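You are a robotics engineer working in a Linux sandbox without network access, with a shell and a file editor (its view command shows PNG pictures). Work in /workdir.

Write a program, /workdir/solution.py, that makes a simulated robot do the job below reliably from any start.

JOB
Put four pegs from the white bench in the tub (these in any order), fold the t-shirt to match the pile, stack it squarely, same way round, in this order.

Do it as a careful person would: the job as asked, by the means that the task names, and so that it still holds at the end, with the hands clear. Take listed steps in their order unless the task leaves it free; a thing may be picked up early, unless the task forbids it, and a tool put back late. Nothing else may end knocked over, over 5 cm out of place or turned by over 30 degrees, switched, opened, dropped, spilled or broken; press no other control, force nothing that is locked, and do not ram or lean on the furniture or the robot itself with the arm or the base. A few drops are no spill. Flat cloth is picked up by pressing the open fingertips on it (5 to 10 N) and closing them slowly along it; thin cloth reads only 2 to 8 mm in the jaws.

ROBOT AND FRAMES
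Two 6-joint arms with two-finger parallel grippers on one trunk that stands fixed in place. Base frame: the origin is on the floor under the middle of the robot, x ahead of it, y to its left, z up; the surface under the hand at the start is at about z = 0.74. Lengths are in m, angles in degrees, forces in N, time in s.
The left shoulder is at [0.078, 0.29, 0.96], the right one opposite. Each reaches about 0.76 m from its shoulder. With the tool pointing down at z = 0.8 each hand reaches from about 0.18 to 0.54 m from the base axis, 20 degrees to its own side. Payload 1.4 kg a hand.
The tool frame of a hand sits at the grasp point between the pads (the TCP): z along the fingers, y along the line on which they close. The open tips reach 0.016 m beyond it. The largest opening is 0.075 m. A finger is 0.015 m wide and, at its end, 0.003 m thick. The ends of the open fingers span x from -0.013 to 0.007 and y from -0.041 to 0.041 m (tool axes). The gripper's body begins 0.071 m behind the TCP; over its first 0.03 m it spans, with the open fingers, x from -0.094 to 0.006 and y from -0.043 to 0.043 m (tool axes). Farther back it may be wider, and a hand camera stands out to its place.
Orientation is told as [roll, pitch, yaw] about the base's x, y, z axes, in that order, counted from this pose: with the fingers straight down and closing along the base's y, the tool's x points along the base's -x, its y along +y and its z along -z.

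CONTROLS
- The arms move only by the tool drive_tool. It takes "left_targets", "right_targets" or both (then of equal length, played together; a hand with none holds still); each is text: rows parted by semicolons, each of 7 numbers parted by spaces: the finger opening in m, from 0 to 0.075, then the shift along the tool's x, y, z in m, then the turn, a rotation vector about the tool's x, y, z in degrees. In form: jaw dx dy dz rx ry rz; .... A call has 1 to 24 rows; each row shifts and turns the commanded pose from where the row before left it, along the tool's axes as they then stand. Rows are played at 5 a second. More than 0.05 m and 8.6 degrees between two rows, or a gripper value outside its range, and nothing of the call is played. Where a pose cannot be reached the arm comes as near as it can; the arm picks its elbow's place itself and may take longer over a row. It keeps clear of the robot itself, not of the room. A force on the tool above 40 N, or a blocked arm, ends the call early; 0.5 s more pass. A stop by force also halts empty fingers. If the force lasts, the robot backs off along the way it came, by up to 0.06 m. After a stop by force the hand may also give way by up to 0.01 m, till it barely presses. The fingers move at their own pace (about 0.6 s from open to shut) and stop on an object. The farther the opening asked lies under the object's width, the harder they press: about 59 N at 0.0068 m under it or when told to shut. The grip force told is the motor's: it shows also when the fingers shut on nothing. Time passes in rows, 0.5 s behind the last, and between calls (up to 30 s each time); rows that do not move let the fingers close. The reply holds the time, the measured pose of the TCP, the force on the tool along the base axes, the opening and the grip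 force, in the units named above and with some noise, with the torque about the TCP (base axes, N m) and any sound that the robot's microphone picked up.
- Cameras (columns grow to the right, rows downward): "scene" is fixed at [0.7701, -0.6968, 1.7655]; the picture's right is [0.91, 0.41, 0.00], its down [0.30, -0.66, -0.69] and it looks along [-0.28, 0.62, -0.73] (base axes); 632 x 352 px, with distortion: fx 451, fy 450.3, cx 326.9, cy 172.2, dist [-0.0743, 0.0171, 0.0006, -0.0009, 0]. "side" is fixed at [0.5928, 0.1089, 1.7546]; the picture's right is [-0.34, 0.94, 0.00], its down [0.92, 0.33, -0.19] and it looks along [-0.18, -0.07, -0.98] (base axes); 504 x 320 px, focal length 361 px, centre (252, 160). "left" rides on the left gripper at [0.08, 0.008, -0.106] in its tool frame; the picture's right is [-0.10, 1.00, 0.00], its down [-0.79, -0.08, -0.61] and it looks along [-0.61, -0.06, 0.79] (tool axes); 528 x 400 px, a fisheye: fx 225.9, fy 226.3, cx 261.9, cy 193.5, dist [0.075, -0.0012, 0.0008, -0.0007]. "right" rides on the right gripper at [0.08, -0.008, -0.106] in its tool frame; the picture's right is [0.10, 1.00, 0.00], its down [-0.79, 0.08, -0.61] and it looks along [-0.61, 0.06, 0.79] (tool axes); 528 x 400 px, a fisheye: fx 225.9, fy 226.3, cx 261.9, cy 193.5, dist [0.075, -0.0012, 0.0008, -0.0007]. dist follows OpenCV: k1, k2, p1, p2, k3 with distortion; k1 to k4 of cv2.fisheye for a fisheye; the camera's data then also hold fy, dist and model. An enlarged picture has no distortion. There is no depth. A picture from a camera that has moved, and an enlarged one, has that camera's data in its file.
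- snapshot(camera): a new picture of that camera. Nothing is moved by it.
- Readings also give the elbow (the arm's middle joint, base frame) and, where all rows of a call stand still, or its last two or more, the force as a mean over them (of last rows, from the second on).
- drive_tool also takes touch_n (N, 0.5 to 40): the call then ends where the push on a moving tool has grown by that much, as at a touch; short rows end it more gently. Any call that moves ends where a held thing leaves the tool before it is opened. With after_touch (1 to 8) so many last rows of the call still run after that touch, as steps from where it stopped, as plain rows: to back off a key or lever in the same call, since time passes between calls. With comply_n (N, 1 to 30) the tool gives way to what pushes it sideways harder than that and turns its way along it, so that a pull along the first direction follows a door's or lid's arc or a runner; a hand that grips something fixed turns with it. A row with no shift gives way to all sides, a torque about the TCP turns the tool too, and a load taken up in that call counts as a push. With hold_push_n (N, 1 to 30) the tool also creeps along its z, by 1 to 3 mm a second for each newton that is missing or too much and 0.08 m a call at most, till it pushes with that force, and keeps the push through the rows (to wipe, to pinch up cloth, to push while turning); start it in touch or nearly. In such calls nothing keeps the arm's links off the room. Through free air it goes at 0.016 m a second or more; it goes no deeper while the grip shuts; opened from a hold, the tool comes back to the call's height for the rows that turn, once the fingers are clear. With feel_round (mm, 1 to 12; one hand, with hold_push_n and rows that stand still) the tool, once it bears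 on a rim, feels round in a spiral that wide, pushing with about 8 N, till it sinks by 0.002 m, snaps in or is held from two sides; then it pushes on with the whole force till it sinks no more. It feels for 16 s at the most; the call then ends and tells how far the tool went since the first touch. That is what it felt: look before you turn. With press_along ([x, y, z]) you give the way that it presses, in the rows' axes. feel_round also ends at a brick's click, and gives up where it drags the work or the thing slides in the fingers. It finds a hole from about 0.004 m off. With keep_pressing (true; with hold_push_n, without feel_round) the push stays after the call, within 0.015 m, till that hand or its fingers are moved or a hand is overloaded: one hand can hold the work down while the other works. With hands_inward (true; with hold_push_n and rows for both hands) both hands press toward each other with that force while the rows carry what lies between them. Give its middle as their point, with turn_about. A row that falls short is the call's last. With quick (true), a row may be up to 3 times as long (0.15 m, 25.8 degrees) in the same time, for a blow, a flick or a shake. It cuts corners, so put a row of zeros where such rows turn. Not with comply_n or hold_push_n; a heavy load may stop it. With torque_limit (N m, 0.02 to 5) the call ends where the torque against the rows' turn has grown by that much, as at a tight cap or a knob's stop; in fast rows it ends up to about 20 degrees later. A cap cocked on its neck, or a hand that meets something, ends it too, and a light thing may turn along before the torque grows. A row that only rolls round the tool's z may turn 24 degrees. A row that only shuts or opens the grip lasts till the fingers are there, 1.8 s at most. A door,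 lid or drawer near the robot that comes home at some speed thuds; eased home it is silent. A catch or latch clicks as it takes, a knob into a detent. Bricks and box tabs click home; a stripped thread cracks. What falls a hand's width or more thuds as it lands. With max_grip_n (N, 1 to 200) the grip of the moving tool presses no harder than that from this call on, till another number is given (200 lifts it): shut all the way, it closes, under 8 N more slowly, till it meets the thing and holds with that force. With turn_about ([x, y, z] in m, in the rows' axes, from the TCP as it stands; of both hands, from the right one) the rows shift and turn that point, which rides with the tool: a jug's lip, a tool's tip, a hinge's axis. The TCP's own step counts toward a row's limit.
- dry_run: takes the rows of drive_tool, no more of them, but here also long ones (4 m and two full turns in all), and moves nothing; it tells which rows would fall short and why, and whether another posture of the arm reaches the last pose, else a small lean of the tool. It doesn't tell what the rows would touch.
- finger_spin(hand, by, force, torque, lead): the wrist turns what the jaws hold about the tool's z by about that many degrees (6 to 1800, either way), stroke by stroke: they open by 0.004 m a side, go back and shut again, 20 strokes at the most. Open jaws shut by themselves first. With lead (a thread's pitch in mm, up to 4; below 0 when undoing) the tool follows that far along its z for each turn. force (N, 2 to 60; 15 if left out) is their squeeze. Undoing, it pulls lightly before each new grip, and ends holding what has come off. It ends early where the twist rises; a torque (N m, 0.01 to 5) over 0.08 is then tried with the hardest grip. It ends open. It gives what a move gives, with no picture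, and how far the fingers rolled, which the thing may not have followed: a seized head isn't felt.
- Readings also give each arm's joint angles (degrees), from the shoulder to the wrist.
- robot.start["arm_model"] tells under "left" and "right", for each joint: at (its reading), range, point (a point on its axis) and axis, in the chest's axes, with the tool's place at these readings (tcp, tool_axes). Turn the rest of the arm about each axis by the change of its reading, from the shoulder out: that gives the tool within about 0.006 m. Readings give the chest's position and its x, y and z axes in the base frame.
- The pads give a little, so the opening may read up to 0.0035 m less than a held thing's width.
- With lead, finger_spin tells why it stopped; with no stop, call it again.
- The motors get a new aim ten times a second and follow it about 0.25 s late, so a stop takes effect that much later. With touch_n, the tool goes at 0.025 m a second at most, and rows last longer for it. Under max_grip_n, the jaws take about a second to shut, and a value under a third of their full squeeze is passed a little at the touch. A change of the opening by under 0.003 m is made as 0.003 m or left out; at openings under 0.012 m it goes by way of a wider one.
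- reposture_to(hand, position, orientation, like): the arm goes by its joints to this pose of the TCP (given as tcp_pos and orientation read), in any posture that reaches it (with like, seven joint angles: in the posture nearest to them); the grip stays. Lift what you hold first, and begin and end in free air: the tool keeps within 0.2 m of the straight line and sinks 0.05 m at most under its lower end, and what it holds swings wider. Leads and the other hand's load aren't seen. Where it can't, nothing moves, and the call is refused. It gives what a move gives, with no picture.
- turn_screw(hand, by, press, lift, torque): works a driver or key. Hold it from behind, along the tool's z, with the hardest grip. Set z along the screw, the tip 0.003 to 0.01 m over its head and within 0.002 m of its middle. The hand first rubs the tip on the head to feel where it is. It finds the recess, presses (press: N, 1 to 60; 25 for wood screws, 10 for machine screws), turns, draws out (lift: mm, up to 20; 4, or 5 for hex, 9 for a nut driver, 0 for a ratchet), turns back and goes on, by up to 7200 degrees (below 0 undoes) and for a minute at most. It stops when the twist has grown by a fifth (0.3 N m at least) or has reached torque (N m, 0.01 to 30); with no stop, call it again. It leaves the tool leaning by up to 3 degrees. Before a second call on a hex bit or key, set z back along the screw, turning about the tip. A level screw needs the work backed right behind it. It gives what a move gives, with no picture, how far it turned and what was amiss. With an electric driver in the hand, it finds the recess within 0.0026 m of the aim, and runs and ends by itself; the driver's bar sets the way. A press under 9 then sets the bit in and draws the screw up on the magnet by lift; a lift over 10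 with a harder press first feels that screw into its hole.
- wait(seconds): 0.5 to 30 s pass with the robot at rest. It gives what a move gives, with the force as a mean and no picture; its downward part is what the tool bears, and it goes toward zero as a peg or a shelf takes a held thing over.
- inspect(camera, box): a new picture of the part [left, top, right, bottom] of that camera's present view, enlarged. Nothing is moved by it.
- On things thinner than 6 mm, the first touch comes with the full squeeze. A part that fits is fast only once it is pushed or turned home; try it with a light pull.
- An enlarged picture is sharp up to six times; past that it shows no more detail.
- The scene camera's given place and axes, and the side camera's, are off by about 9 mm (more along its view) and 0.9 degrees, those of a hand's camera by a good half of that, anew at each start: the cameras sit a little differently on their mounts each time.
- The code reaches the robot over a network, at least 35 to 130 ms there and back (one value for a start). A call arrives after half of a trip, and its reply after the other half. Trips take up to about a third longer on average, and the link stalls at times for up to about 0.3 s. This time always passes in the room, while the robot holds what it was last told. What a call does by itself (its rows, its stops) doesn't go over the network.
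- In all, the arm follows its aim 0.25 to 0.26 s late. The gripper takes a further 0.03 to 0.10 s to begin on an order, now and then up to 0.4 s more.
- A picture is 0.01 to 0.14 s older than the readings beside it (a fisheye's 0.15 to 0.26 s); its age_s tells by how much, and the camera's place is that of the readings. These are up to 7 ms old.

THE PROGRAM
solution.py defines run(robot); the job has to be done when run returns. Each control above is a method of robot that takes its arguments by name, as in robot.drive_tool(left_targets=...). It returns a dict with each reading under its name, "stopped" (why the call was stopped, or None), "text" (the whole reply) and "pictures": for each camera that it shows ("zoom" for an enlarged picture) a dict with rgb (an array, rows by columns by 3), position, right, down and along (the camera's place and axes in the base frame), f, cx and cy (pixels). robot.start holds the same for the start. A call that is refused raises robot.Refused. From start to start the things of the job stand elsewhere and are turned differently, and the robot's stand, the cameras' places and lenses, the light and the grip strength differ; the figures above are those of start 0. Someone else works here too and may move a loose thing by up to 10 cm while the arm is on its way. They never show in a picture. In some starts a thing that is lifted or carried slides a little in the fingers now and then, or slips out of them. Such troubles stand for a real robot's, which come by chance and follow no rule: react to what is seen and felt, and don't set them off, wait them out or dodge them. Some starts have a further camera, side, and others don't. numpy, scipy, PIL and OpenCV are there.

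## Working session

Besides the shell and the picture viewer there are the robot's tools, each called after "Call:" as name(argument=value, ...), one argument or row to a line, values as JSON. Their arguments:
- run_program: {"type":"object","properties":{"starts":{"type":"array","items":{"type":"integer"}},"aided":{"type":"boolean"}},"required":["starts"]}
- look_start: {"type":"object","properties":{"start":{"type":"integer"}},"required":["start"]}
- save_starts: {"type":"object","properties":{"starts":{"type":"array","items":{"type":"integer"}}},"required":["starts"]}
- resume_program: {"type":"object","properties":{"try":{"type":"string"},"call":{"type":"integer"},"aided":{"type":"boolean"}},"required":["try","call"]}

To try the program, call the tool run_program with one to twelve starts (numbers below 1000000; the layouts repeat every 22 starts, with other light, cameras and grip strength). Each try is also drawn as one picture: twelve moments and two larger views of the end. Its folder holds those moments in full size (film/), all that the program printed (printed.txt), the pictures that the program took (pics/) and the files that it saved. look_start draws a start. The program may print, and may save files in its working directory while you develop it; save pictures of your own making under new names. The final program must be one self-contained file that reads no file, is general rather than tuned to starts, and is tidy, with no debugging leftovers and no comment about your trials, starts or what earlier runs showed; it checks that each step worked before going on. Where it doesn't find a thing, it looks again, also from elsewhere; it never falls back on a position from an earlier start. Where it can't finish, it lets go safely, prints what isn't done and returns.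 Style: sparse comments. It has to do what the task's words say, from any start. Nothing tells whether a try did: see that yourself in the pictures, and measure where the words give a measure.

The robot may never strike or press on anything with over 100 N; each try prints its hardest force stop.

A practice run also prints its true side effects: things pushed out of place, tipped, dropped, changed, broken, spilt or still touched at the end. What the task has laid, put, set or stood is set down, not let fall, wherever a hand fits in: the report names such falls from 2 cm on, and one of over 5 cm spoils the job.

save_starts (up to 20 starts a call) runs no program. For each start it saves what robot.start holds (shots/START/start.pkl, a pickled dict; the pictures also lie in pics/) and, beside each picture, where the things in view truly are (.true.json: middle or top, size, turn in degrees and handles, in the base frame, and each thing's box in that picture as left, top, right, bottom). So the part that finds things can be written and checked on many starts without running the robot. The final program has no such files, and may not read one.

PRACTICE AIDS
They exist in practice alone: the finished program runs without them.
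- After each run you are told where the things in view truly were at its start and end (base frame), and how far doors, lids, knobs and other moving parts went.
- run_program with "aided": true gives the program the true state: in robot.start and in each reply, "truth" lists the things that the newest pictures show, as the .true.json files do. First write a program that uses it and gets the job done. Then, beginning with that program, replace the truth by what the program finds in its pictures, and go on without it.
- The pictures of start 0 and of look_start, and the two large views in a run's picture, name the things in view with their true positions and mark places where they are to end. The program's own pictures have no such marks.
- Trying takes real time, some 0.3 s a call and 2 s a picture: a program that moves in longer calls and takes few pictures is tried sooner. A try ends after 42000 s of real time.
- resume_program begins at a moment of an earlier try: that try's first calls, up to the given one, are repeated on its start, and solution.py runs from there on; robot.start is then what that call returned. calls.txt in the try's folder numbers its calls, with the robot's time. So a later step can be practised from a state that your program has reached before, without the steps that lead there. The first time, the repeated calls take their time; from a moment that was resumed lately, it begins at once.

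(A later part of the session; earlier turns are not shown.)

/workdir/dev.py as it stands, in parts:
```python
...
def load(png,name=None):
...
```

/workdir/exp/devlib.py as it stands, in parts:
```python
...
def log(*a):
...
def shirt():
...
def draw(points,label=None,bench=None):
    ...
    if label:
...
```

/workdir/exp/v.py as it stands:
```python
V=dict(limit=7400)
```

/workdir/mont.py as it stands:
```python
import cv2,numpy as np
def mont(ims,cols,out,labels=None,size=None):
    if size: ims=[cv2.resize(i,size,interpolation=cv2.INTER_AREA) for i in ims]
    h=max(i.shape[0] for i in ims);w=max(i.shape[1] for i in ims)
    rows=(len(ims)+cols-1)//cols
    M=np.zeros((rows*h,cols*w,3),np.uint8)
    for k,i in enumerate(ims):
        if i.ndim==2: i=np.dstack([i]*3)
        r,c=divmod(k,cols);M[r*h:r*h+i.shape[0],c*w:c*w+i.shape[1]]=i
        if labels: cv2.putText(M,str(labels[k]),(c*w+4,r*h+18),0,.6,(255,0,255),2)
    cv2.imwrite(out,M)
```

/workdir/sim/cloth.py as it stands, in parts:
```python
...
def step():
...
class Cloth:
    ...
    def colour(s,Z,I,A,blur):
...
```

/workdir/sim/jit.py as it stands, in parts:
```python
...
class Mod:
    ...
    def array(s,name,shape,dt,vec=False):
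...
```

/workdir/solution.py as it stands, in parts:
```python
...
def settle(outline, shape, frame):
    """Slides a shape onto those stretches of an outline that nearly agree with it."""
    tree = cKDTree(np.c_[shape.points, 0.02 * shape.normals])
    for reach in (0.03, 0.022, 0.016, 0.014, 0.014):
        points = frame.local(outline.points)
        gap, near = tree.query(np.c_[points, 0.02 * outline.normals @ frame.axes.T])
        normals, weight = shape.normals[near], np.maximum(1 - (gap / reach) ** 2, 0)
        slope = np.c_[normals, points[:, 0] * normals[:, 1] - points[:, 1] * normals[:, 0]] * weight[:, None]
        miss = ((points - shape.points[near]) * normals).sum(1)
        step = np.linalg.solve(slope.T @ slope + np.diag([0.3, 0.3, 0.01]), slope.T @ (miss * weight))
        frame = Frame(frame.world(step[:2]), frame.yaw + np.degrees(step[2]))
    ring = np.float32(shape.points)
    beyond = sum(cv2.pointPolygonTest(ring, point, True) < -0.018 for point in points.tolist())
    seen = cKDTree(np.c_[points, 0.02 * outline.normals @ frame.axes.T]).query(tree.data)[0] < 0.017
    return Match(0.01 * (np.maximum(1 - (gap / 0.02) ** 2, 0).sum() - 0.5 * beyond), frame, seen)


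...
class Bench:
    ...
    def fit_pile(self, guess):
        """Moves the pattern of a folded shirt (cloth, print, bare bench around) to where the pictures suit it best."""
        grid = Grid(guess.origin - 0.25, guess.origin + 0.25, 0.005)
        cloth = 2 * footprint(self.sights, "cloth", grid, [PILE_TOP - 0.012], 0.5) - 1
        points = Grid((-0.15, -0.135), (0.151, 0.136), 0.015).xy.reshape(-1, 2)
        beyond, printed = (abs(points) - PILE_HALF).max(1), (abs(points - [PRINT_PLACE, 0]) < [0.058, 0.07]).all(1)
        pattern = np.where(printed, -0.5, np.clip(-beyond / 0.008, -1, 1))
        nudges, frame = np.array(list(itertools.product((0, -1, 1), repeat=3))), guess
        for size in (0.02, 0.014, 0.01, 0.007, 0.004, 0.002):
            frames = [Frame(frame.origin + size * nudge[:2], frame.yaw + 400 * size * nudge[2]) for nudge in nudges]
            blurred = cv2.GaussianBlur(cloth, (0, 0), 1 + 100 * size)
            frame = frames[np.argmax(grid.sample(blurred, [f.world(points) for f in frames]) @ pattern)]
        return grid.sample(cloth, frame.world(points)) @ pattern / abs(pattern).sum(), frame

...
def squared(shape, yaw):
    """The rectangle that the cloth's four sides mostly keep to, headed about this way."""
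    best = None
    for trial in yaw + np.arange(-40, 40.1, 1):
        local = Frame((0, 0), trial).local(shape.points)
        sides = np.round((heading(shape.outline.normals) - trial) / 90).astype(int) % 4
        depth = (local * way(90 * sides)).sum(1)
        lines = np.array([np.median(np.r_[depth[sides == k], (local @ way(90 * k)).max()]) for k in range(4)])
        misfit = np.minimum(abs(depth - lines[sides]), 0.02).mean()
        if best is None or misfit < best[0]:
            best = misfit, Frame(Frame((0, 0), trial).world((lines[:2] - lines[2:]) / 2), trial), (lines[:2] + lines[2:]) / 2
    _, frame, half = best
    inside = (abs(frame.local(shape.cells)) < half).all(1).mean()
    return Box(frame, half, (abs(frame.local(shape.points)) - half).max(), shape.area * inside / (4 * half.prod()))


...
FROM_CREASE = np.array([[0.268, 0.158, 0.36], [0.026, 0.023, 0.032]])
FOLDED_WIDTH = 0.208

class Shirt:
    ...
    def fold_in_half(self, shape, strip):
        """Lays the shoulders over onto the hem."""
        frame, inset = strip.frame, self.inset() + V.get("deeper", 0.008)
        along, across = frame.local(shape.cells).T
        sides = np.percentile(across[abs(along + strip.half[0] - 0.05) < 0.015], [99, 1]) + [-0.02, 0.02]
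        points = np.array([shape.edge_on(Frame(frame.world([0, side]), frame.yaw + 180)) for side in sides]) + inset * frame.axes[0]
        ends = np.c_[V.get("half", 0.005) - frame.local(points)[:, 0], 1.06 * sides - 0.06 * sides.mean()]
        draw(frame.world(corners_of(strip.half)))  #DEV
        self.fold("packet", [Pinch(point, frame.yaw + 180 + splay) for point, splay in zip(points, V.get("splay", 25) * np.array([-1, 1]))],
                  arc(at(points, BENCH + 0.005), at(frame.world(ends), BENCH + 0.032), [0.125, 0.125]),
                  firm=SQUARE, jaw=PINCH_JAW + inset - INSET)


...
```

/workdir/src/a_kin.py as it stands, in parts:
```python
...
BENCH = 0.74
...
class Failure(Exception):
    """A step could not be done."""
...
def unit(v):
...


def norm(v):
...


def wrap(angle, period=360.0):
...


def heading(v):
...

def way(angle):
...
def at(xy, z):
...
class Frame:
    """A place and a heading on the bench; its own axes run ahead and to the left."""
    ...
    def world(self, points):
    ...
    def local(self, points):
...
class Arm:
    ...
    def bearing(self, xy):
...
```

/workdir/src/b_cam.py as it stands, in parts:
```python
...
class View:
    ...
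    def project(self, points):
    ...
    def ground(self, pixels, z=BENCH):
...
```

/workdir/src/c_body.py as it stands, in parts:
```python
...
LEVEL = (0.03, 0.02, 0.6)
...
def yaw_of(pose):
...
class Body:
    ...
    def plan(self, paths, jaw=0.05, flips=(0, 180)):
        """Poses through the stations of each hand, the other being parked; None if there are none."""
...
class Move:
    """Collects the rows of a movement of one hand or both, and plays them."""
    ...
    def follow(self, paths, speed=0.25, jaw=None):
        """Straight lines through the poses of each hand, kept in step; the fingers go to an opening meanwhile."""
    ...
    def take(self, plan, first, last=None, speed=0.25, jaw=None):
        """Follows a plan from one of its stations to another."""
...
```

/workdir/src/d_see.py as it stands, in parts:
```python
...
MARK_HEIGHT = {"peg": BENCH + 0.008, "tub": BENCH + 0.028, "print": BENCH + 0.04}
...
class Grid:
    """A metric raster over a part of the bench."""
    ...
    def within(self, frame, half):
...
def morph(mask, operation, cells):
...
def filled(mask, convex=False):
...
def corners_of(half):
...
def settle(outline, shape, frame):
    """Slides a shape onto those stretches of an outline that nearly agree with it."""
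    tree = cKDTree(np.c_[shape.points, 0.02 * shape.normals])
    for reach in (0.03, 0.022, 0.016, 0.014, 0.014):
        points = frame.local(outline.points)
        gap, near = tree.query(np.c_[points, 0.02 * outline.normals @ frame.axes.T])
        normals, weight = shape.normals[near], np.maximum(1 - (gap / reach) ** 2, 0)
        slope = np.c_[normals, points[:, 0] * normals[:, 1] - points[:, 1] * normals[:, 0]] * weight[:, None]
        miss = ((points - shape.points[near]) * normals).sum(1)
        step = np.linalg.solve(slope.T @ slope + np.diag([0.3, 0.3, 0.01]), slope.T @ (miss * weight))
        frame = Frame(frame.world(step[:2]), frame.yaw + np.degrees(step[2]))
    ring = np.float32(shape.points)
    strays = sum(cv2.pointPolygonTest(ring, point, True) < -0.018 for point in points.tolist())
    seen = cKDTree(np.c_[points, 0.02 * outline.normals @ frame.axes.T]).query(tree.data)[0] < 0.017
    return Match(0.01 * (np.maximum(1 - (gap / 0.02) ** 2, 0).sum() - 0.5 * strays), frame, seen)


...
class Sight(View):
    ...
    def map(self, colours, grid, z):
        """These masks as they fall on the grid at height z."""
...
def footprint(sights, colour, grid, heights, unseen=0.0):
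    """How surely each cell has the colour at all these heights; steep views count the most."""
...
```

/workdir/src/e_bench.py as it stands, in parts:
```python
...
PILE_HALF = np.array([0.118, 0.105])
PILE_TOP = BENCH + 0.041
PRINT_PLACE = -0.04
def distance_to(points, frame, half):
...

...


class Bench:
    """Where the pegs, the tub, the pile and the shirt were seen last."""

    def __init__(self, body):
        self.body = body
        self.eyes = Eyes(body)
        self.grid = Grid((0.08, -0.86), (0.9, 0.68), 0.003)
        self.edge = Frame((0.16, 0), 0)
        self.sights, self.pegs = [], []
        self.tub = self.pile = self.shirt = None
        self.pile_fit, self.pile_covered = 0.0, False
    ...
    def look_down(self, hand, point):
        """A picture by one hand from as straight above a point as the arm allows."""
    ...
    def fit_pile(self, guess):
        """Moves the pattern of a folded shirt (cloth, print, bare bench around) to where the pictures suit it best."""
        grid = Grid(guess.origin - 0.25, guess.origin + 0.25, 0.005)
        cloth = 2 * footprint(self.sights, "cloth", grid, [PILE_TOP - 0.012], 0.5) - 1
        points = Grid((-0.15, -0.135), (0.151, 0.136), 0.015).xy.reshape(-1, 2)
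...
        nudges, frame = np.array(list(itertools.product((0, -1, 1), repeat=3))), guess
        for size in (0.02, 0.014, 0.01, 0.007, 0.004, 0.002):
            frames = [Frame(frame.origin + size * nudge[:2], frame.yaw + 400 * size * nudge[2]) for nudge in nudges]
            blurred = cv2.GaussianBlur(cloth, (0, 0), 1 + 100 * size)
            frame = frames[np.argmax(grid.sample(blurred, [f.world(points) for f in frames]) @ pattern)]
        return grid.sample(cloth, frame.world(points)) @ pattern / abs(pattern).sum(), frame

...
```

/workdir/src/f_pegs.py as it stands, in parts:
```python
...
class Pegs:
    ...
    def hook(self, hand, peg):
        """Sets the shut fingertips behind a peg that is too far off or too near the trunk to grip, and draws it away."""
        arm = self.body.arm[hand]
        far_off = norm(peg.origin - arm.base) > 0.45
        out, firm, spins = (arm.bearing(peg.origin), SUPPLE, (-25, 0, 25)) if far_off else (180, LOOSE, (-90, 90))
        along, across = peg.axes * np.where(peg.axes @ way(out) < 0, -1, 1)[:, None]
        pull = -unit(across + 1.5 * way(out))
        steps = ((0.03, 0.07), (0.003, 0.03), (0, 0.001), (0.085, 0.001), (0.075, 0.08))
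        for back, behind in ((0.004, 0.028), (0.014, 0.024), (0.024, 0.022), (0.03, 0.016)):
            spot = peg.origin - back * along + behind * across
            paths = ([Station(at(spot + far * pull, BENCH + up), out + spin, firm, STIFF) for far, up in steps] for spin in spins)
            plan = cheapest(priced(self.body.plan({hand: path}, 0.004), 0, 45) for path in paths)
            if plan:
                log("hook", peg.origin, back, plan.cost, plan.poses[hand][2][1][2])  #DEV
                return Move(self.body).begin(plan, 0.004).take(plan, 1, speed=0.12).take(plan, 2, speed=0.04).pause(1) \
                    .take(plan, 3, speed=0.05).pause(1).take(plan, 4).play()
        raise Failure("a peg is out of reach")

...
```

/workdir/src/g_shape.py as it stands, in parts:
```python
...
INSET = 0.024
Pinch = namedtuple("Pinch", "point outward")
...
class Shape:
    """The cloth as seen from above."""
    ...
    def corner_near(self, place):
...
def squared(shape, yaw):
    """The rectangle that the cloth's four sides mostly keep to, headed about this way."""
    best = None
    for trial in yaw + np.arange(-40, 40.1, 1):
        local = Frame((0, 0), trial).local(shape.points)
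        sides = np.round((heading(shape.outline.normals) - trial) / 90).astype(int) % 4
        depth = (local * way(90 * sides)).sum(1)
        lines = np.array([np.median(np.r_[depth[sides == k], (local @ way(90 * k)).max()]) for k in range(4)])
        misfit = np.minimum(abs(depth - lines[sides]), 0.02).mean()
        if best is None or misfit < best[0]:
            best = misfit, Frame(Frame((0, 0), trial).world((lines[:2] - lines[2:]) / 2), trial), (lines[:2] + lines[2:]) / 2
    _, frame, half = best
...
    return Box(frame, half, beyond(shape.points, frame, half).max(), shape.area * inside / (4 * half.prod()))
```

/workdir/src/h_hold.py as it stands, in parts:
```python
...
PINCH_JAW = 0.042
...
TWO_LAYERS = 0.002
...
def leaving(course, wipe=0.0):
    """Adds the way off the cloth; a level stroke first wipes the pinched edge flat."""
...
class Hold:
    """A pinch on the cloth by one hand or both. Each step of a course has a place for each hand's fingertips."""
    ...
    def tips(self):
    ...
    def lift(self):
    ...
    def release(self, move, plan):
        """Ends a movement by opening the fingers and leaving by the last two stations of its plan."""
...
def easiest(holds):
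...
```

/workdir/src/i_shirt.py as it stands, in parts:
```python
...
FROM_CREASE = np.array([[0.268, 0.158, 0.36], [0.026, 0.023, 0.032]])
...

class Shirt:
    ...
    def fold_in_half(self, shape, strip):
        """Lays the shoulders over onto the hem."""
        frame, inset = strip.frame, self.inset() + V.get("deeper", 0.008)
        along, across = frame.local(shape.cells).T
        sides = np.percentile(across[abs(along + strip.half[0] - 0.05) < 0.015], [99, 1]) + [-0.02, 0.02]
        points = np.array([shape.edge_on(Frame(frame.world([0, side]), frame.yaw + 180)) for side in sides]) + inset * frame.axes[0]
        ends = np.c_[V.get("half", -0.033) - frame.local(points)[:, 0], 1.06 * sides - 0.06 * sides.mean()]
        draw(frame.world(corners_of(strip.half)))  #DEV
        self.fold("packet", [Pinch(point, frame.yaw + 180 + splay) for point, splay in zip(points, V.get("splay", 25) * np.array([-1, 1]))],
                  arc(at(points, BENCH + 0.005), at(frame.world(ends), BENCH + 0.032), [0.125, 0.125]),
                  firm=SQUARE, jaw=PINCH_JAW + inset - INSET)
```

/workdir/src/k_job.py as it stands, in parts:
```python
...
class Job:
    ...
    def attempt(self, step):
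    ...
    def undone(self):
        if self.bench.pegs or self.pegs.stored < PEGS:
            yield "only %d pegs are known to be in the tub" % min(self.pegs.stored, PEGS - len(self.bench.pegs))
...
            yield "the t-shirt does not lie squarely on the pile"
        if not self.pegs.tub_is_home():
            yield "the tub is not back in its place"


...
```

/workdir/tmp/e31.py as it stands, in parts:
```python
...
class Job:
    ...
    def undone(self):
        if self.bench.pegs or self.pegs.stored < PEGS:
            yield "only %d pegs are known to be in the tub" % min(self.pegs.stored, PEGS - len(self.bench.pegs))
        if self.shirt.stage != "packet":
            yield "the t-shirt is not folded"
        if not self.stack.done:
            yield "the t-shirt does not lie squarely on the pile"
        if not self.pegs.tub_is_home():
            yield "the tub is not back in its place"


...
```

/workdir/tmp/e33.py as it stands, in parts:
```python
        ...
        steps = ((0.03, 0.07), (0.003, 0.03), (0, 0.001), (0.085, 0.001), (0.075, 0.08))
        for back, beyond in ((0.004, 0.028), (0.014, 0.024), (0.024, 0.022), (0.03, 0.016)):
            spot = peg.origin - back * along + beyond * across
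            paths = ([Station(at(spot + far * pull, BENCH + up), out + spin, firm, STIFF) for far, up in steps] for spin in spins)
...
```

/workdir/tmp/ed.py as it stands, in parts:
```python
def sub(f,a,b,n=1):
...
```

View /workdir/v/a.png

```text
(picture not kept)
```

```bash
cd /workdir; cp -r src old/src_026; cat tmp/ed.py; cat > src/j_stack.py <<'E'
# ---------------------------------------------------------------- stacking

TOWING = (0.1, 0.008, 0.008)
TOW_INSET = 0.035
# How far the cloth yields before the packet follows: in a long tow, and in a short tug.
TOW_SLACK = 0.014
TUG_SLACK = 0.005
# How far behind the gripped spot the point lies about which a dragged packet turns.
DRAWBAR = 0.165
# A tow turns the packet a little too far, since only that way round can a tug put it right.
OVERTURN = -1.5
PACKET_HEIGHT = 0.015
REFOLD_UNTIL = 620


def trailed(packet, grip, pull):
    """Where a packet gets to when the gripped spot is drawn straight on by so much."""
    askew = np.tan(np.radians(packet.yaw + heading(grip) - heading(pull)) / 2) * np.exp(-norm(pull) / DRAWBAR)
    yaw = heading(pull) + 2 * np.degrees(np.arctan(askew)) - heading(grip)
    return Frame(Frame(packet.world(grip) + pull, yaw).world(-grip), yaw)


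def towpath(packet, pile, grip, handles):
    """Places for the gripped spot, and how far the packet has turned at each; it follows like a trailer."""
    headings = way(np.array([packet.yaw, pile.yaw + V.get("over", OVERTURN)]) + heading(grip))
    first, last = np.array([packet.world(grip), pile.world(grip + TOW_SLACK * unit(grip))]) - DRAWBAR * headings
    lead, trail = norm(last - first) * np.array(handles)[:, None] * headings
    knots, share = [first, first + lead, last - trail, last], np.linspace(0, 1, 200)[:, None]
    axle = sum(weight * share ** k * (1 - share) ** (3 - k) * knots[k] for k, weight in enumerate((1, 3, 3, 1)))
    ahead = unit(np.gradient(axle, axis=0, edge_order=2))
    track = axle + DRAWBAR * ahead
    done = np.r_[0, np.cumsum(norm(np.diff(track, axis=0)))]
    marks = np.searchsorted(done, np.linspace(0, done[-1] - 1e-6, 15))
    return track[marks], wrap(heading(ahead[marks]) - heading(ahead[0]))


def misalignment(packet, pile):
    """How far the packet's corners are from where they would be if it lay squarely on the pile."""
    return abs(pile.local(packet.world(corners_of(PILE_HALF))) - corners_of(PILE_HALF)).max()


def overlaid(outline, pile, packet, half):
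    """Shifts the pile and the packet a little, so that the two together make up the outline."""
    spread = np.array([[0.003, 0.003, 1.5], [0.0015, 0.0015, 2.0]])

    def shifted(x):
        return [Frame(frame.world(step[:2]), frame.yaw + step[2]) for frame, step in zip((pile, packet), x.reshape(2, 3) * spread)]

    def misfit(x):
        outside = np.minimum(*(beyond(outline, frame, size) for frame, size in zip(shifted(x), (PILE_HALF, half)))) / 0.004
        return np.r_[x, np.maximum(outside, np.tanh(outside))]

    return shifted(optimize.least_squares(misfit, np.zeros(6), loss="soft_l1").x)


def roughness(sight, frame, z):
    """How sharply creased the cloth looks between the print, at this frame, and the collar."""
    pixels = sight.project(at(frame.world(Grid((0.06, -0.07), (0.116, 0.06), 0.002).xy), z)).astype(np.float32)
    shade = cv2.GaussianBlur(cv2.remap(sight.colour[1].copy(), pixels, None, cv2.INTER_LINEAR), (0, 0), 1.2)
    return np.percentile(np.hypot(*np.gradient(np.log(shade + 0.01)))[3:-3, 3:-3], 90)


class Stack:
    """Tows the packet by a corner of its fold up onto the pile; it never hangs, so it stays folded."""

    def __init__(self, shirt):
        self.shirt, self.bench, self.body = shirt, shirt.bench, shirt.body
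        self.packet = self.half = self.emblem = self.corners = self.pile_before = None
        self.misses = self.pulls = self.refolds = 0
        self.neat = self.square = self.done = False

    def work(self):
        """Looks at the packet and draws it on, until it lies squarely on the pile."""
        may_refold = self.body.now["time_s"] < V.get("refold", REFOLD_UNTIL)
        if not self.pulls:
            self.size_up()
            if self.emblem and (self.neat and self.misses < 4 or not may_refold):
                return self.pull(self.tows())
            return self.start_over()
        overhang, smooth = self.locate()
        off = misalignment(self.packet, self.bench.pile)
        self.square = smooth and overhang < 0.024 and off < 0.025
        if smooth and self.pulls + self.misses < 7 and max(off, overhang - 0.006) > 0.01 + 0.002 * (self.pulls + self.misses):
            if ways := [*self.tows(), *self.tugs()]:
                return self.pull(ways)
        self.done = self.square or not may_refold
        return None if self.done else self.take_off()

    def start_over(self):
        log("start over")  #DEV
        self.shirt.stage, self.bench.pile_covered, self.neat = "loose", False, False
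        self.misses, self.pulls, self.refolds = 0, 0, self.refolds + 1

    def from_above(self, xy, z):
        """The right hand's view from straight above a place, the cloth there, and the prints on it."""
        sight, grid = self.bench.look_down("right", at(xy, z)), Grid(xy - 0.3, xy + 0.3, 0.002)
        self.bench.sights.append(sight)  #DEV
        blobs = grid.blobs(morph(footprint([sight], "garment", grid, [z - 0.007]) > 0.5, cv2.MORPH_OPEN, 2), 0.015)
        if not blobs:
            raise Failure("there is no cloth where it was seen before")
        cloth = min(blobs, key=lambda blob: norm(grid.xy[blob].mean(0) - xy))
        prints = [Frame(sight.ground(sight.project(at(mark.frame.origin, MARK_HEIGHT["print"])), z), mark.frame.yaw - 90)
                  for mark in sight.marks(["print"])]
        hull = filled(cloth, convex=True)
        for mark in prints:
            cloth |= hull & grid.within(mark, (0.07, 0.11))
        return sight, Shape(grid, hull), grid.outline(filled(morph(cloth, cv2.MORPH_CLOSE, 10))).points, prints

    def size_up(self):
        """Measures the pile and the packet, and whether the packet is neat, face up and of the pile's size."""
        bench = self.bench
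        box = squared(self.from_above(bench.pile.origin, PILE_TOP - 0.004)[1], bench.pile.yaw)
        log("pile", bench.pile.origin, bench.pile.yaw, box.frame.origin, box.frame.yaw, box.half)  #DEV
        bench.pile = self.pile_before = box.frame if abs(box.half - PILE_HALF).max() < 0.015 else bench.pile
        guess = squared(Shape(bench.grid, bench.shirt), 90).frame
        sight, shape, _, prints = self.from_above(guess.origin, BENCH + PACKET_HEIGHT)
        box = squared(shape, guess.yaw)
        mark = next((mark for mark in prints if beyond(mark.origin - PRINT_PLACE * box.frame.axes[0], box.frame, 0.06) < 0), None)
        log("packet", box.frame.origin, box.frame.yaw, box.half, box.excess, box.fill, [(box.frame.local(m.origin), wrap(m.yaw - box.frame.yaw, 180)) for m in prints])  #DEV
        draw(box.frame.world(corners_of(box.half)), "packet", self.bench)  #DEV
        self.emblem, self.neat = None, False
        if mark:
            # A collar that lies turned back opens out on the way, and the packet is then longer by this much.
            extra = max(box.frame.local(mark.origin)[0] - PRINT_PLACE + PILE_HALF[0] - box.half[0], 0)
            self.packet, self.half = Frame(box.frame.world([extra / 2, 0]), box.frame.yaw), box.half + [extra / 2, 0]
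            self.emblem = Frame(self.packet.local(mark.origin), np.clip(wrap(mark.yaw - box.frame.yaw, 180), -5, 2))
            self.corners = self.packet.local([shape.corner_near(corner) for corner in box.frame.world(corners_of(box.half)[[2, 1]])])
            flaws = [*abs(self.half - PILE_HALF) / 0.0125, box.excess / 0.018, (1 - box.fill) / 0.08, abs(self.emblem.origin[1]) / 0.03]
            self.neat = max(flaws) < V.get("lax", 1) + 0.1 * self.refolds
            log("flaws", self.half, np.array(flaws), roughness(sight, Frame(mark.origin, box.frame.yaw), BENCH + PACKET_HEIGHT))  #DEV

    def locate(self):
        """Finds the packet by its print; tells how far any cloth overhangs the pile, and whether the top lies smooth."""
        bench = self.bench
        floor = np.interp(norm(self.packet.origin - bench.pile.origin), [0.1, 0.22], [PILE_TOP, BENCH])
        sight, _, outline, prints = self.from_above((bench.pile if floor == PILE_TOP else self.packet).origin, floor + PACKET_HEIGHT)
        if not prints:
            draw(self.packet.world(corners_of(PILE_HALF)), "lies", self.bench)  #DEV
            return np.inf, False
        mark = min(prints, key=lambda mark: norm(self.packet.local(mark.origin) - self.emblem.origin))
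        mark = Frame(mark.origin, self.packet.yaw + wrap(mark.yaw - self.emblem.yaw - self.packet.yaw, 180))
        self.packet = Frame(mark.world(-self.emblem.origin), mark.yaw)
        if floor == PILE_TOP:
            bench.pile, self.packet = overlaid(outline, self.pile_before, self.packet, self.half)
        log("lies", len(prints), bench.pile.local(self.packet.origin), wrap(self.packet.yaw - bench.pile.yaw), wrap(mark.yaw - bench.pile.yaw), "off", misalignment(self.packet, bench.pile), bench.pile.local(outline).min(0), bench.pile.local(outline).max(0), "pile moved", self.pile_before.local(bench.pile.origin), wrap(bench.pile.yaw - self.pile_before.yaw), "rough", roughness(sight, mark, floor + PACKET_HEIGHT))  #DEV
        draw(self.packet.world(corners_of(self.half)), "lies", self.bench)  #DEV
        return beyond(outline, bench.pile, PILE_HALF).max(), roughness(sight, mark, floor + PACKET_HEIGHT) < 0.072

    def grip(self, corner):
        return corner - (TOW_INSET + 0.006 * min(self.misses, 2)) * unit(np.sign(corner))

    def floor(self, place):
        return BENCH if distance_to(place, self.bench.pile, PILE_HALF) > 0.005 else PILE_TOP + 0.003

    def tows(self):
        """Ways to bring the packet onto the pile from afar, the most gently curved first."""
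        grip = self.grip(self.corners[0])
        if norm(self.packet.origin - self.bench.pile.origin) > 0.11:
            for handles in ((0.25, 0.2), (0.15, 0.15), (0.1, 0.1), (0.05, 0.06)):
                yield grip, *towpath(self.packet, self.bench.pile, grip, handles)

    def tugs(self):
        """Straight pulls outward at either corner of the fold that square the packet up, the better one first."""
        pile, packet, options = self.bench.pile, self.packet, []
        for grip in map(self.grip, self.corners):
            pulls = way(packet.yaw + heading(grip) + np.arange(-60, 61, 15)) * np.geomspace(0.004, 0.12, 24)[:, None, None]
            pull = min(pulls.reshape(-1, 2), key=lambda pull: misalignment(trailed(packet, grip, pull), pile))
            end, start = trailed(packet, grip, pull), packet.world(grip)
            if misalignment(end, pile) < misalignment(packet, pile) - 0.004:
                options.append((misalignment(end, pile), grip, np.linspace(start, start + pull + TUG_SLACK * unit(pull), 3),
                                np.linspace(0, wrap(end.yaw - packet.yaw), 3)))
        log("tugs", [(o[0], o[1], self.packet.local(o[2][-1]) - o[1]) for o in options])  #DEV
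        return [option[1:] for option in sorted(options, key=lambda option: option[0])]

    def pull(self, ways):
        """Draws the packet along the first of these ways that the right hand can follow."""
        pile = self.bench.pile
        self.misses += 1
        for grip, track, turns in ways:
            pinch = Pinch(track[0], self.packet.yaw + heading(np.sign(grip)))
            heights = np.interp(distance_to(track[:-1], pile, PILE_HALF), [0.05, 0.12], [PILE_TOP + 0.028, BENCH + 0.018])
            course = leaving(at(track, np.r_[heights, PILE_TOP + 0.015])[:, None], 0.015 * way(pinch.outward + turns[-1]))
            hold = Hold(self.body, [pinch], course, ["right"], np.r_[turns, turns[-1], turns[-1]], LEVEL, TOWING,
                        self.floor(track[0]), PINCH_JAW + TOW_INSET - INSET)
            log("tow", hold.plan and hold.plan.cost, grip, pile.local(track[[0, -1]]).tolist(), turns[-1], hold.plan and wrap(yaw_of(hold.plan.poses["right"][-3]) - hold.twist[0]))  #DEV
            if hold.plan:
                draw(self.packet.world(corners_of(PILE_HALF))); draw(np.array(course)[:, 0], "tow", self.bench)  #DEV
                hold.pinch(TWO_LAYERS)
                self.misses, self.pulls, self.square, self.bench.pile_covered = 0, self.pulls + 1, False, True
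                arrived = hold.lift().take(hold.plan, 0, -3, speed=0.18 if len(track) > 3 else 0.06).attempt()
                reached = np.argmin(norm(track - hold.tips()[0, :2]))
                yaw = self.packet.yaw + turns[reached]
                self.packet = Frame(Frame(track[reached], yaw).world(-grip), yaw)
                if not arrived:
                    raise Failure("the pull at the folded shirt was cut short")
                return hold.release(Move(self.body), hold.plan)
        raise Failure("the right hand cannot draw the shirt squarely onto the pile")

    def take_off(self):
        """Lifts a shirt that does not lie right off the pile, to be folded again."""
        grip = self.packet.world(self.grip(self.corners[1]) * (0.8 - 0.3 * (self.misses % 3)))
        self.misses += 1
        course = leaving([at([grip], BENCH + 0.3), at([(0.45, -0.05)], BENCH + 0.25), at([(0.42, 0.1)], BENCH + 0.03)])
        hold = easiest(Hold(self.body, [Pinch(grip, self.body.arm["right"].bearing(grip) + spin)], course, ["right"],
                            floor=self.floor(grip), jaw=0.06) for spin in (70, 90, 110))
        draw([grip], "take off", self.bench)  #DEV
        hold.pinch()
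        self.start_over()
        hold.release(hold.lift().take(hold.plan, 0, -3, speed=0.25), hold.plan)
E
cd tmp; python3 - <<'E'
from ed import *
sub('e_bench','''

class Bench:''','''

def beyond(points, frame, half):
    """How far points lie beyond the sides of a rectangle; below zero inside it."""
    return (abs(frame.local(points)) - half).max(-1)


class Bench:''')
sub('e_bench','''        beyond, printed = (abs(points) - PILE_HALF).max(1), (abs(points - [PRINT_PLACE, 0]) < [0.058, 0.07]).all(1)
        pattern = np.where(printed, -0.5, np.clip(-beyond / 0.008, -1, 1))''','''        printed = beyond(points, Frame((PRINT_PLACE, 0), 0), (0.058, 0.07)) < 0
        pattern = np.where(printed, -0.5, np.clip(-beyond(points, Frame((0, 0), 0), PILE_HALF) / 0.008, -1, 1))''')
sub('d_see','beyond = sum(cv2','strays = sum(cv2');sub('d_see','0.5 * beyond)','0.5 * strays)')
sub('f_pegs','for back, beyond in','for back, behind in');sub('f_pegs','+ beyond * across','+ behind * across')
sub('g_shape','inside = (abs(frame.local(shape.cells)) < half).all(1).mean()','inside = (beyond(shape.cells, frame, half) < 0).mean()')
sub('g_shape','(abs(frame.local(shape.points)) - half).max()','beyond(shape.points, frame, half).max()')
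sub('i_shirt','FOLDED_WIDTH = 0.208','FOLDED_WIDTH = 0.203')
sub('i_shirt','V.get("half", 0.005)','V.get("half", -0.033)')
sub('k_job','''        if self.shirt.stage != "packet":
            yield "the t-shirt is not folded"
        if not self.stack.done:''','''        if not self.stack.neat:
            yield "the t-shirt is not neatly folded"
        if not self.stack.square:''')
E
cd ..; grep -n -B3 -A6 "easiest \[\]" runs/026_start121/log.txt | cut -c1-220; cat dev.py; cat tmp/tk.py | head -30
```

```text
def sub(f,a,b,n=1):
    p='/workdir/'+(f if '/' in f else 'src/'+f+'.py');s=open(p).read();assert s.count(a)>=1,(f,a[:70]);assert n!=1 or s.count(a)==1,('many',f,a[:70]);open(p,'w').write(s.replace(a,b))
def cut(f,a,b,new):
    p='/workdir/'+(f if '/' in f else 'src/'+f+'.py');s=open(p).read();i=s.index(a);j=s.index(b,i) if b else len(s);open(p,'w').write(s[:i]+new+s[j:])
110-[194 300s 5682] seen [['tub', array([0.485, 0.376]), 0], ['pile', array([ 0.471, -0.615]), 0]] 0.8149
111-[194 300s 5682] STEP Shirt.work strip
112-[194 300s 5682] strip [ 0.404 -0.05 ] 89.0 [0.235 0.099] 0.0105 0.9697
113:[194 300s 5682] easiest []
114-[194 300s 5682] FAIL the hands cannot reach the cloth there
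115-[198 300s 5689] seen [['tub', array([0.485, 0.376]), -180], ['pile', array([ 0.471, -0.615]), 0]] 0.8127
116-[198 300s 5689] STEP Shirt.work loose
117-[198 300s 5689] choice any [[0.4698, 0.1635], [0.4689, -0.2611]] 1.5933
118-[199 306s 5810] pinched [[0.4801, 0.1643, 0.7417], [0.4748, -0.2649, 0.7398]] [0.0035, 0.0027] [6.7, 5.4]
119-[200 308s 5913] stretch 0.4286 0.4221
import glob,pickle,json,sys,os
for _f in sorted(glob.glob('/workdir/src/[a-y]_*.py')): exec(compile(open(_f).read(),_f,'exec'))
from mont import mont
np.set_printoptions(precision=4,suppress=True,linewidth=170)
def start(s): return pickle.load(open(f'/workdir/shots/{s}/start.pkl','rb'))
def truth(s):
    T={}
    for f in glob.glob(f'/workdir/shots/{s}/pics/*.true.json'):
        for t in json.load(open(f))['things']:
            t.pop('box',None); T[json.dumps(t)]=t
    return list(T.values())
def load(png,name=None):
    d=json.load(open(png[:-4]+'.json'));d['rgb']=cv2.imread(png)[...,::-1]
    return View(d,name or png.split('_')[-1][:-4])
def ortho(v,x0=-.1,x1=1.1,y0=-1,y1=.7,res=.004,z=.74):
    X,Y=np.meshgrid(np.arange(x1,x0,-res),np.arange(y1,y0,-res),indexing='ij')
    p=v.project(np.dstack([X,Y,X*0+z])).astype(np.float32)
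    return cv2.remap(v.rgb,p[...,0],p[...,1],cv2.INTER_LINEAR)[...,::-1].copy()
exec(open('/workdir/dev.py').read())
import re
from numpy import array
np.set_printoptions(precision=3,suppress=True,linewidth=200)
S=pickle.load(open('runs/026_start123/rec.pkl','rb'))[0];arm={h:Arm(h,S['arm_model'][h],np.array(S['chest position'])) for h in HANDS};print(arm['left'].range,S['chest position'],arm['left'].base)
T=open('runs/026_start123/log.txt').read().split('\n');n=0
for a,b in zip(T,T[1:]):
    if 'would meet' in a and '] cut' in b and n<7:
        n+=1;print(a[10:]);row=int(re.search(r'\(row (\d+)',a).group(1))
        for h,q,bias,_,Q in eval(b.split('cut ')[1]):
            if '> '+h not in a: continue
            for name,j in(('before',Q[row-2]),('aim',Q[row-1]),('got',q)):
                p,ax=arm[h].forward(array(j));B=arm[h].balls(array(j),.004 if n>2 else .045);g=norm(np.maximum(abs(B[:,:3]-[0,0,.861])-[.125,.38,.023],0))-B[:,3];k=np.argsort(g)[:4]
                print('  ',name,tip_of((p,ax)),ax[:,2],ax[:,0],k,g[k],B[k[0]])
```

```bash
cd /workdir; export OPENBLAS_NUM_THREADS=1; ls runs/015_*/dry.pkl; grep -l dry.pkl tmp/*.py exp/*.py; python3 - <<'E'
import pickle,glob
D=pickle.load(open(glob.glob('/workdir/runs/015_*/dry.pkl')[0],'rb'));print(type(D),len(D))
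E=D if isinstance(D,list) else D[-1]
b=[e for e in E if e[0]=='body'];print(len(b));print(b[0]);print(b[5])
E
cat $(grep -l dry.pkl tmp/*.py | head -1) | head -40
```

```text
runs/015_start0/dry.pkl
runs/015_start11/dry.pkl
runs/015_start14/dry.pkl
runs/015_start18/dry.pkl
runs/015_start19/dry.pkl
runs/015_start5/dry.pkl
tmp/a10.py
tmp/k2.py
tmp/k3.py
tmp/k4.py
tmp/k6.py
exp/e5.py
exp/e9.py
<class 'tuple'> 2
200
('body', 'left', {'left': array([53.66879684, 42.99460495, 91.84108385, 42.59053592, 67.84716161,
       15.8003291 ])}, array([-0.0794216 , -0.00405555, -0.00870413]), "left hand would fall short: row 7 (row 7: the arm would meet the robot's body; short by 0.028 m and 0.0 degrees; no clear posture reaches the last pose from here)")
('body', 'left', {'left': array([ 67.72834385,  52.12741802,  95.18495397, -12.89808258,
        82.70337478, -39.4288715 ])}, array([-0.07796341, -0.00781709, -0.01614308]), "left hand would fall short: row 7 (row 7: the arm would meet the robot's body; short by 0.049 m and 0.0 degrees; no clear posture reaches the last pose from here)")
exec(open('dev.py').read())
ims=[];lab=[]
for s in(16,11,14):
    for f in sorted(glob.glob(f'runs/010_start{s}/pics/*_side.png'))[1:]:
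        n=int(os.path.basename(f)[:3]);v=load(f'runs/010_start{s}/pics/{n-1:03d}_right.png');ims.append(ortho(v,.22,.68,-.85,-.3,.002,.775));lab.append(f'{s}:{n}')
mont(ims,6,'v/b.png',lab);A=cv2.imread('v/b.png')
F=[cv2.imread(f) for s in(11,14) for f in sorted(glob.glob(f'runs/010_start{s}/film/*.png'))[5:7]][:3];F=np.hstack([cv2.resize(f,(550,320)) for f in F])
cv2.imwrite('v/a.png',np.vstack([A[:,:1650],F]))
S=start(16);arm={h:Arm(h,S['arm_model'][h],np.array(S['chest position'])) for h in HANDS};import re
R=[]
for s in(16,11,14):
    for L,a,e,t in pickle.load(open(f'runs/010_start{s}/dry.pkl','rb')):
        B=[arm[h].balls(arm[h].solve(*p)[0],.04) for h,p in zip(HANDS,(L,e))];D=norm(B[0][:,None,:3]-B[1][:,:3])-B[0][:,None,3]-B[1][:,3]
        R.append((round(D.min()*1000),divmod(int(D.argmin()),len(D)),'meet' in t))
R.sort();print([r[:2] for r in R if r[2]][-12:]);print([r[:2] for r in R if not r[2]][:14]);print(t[:300])
```

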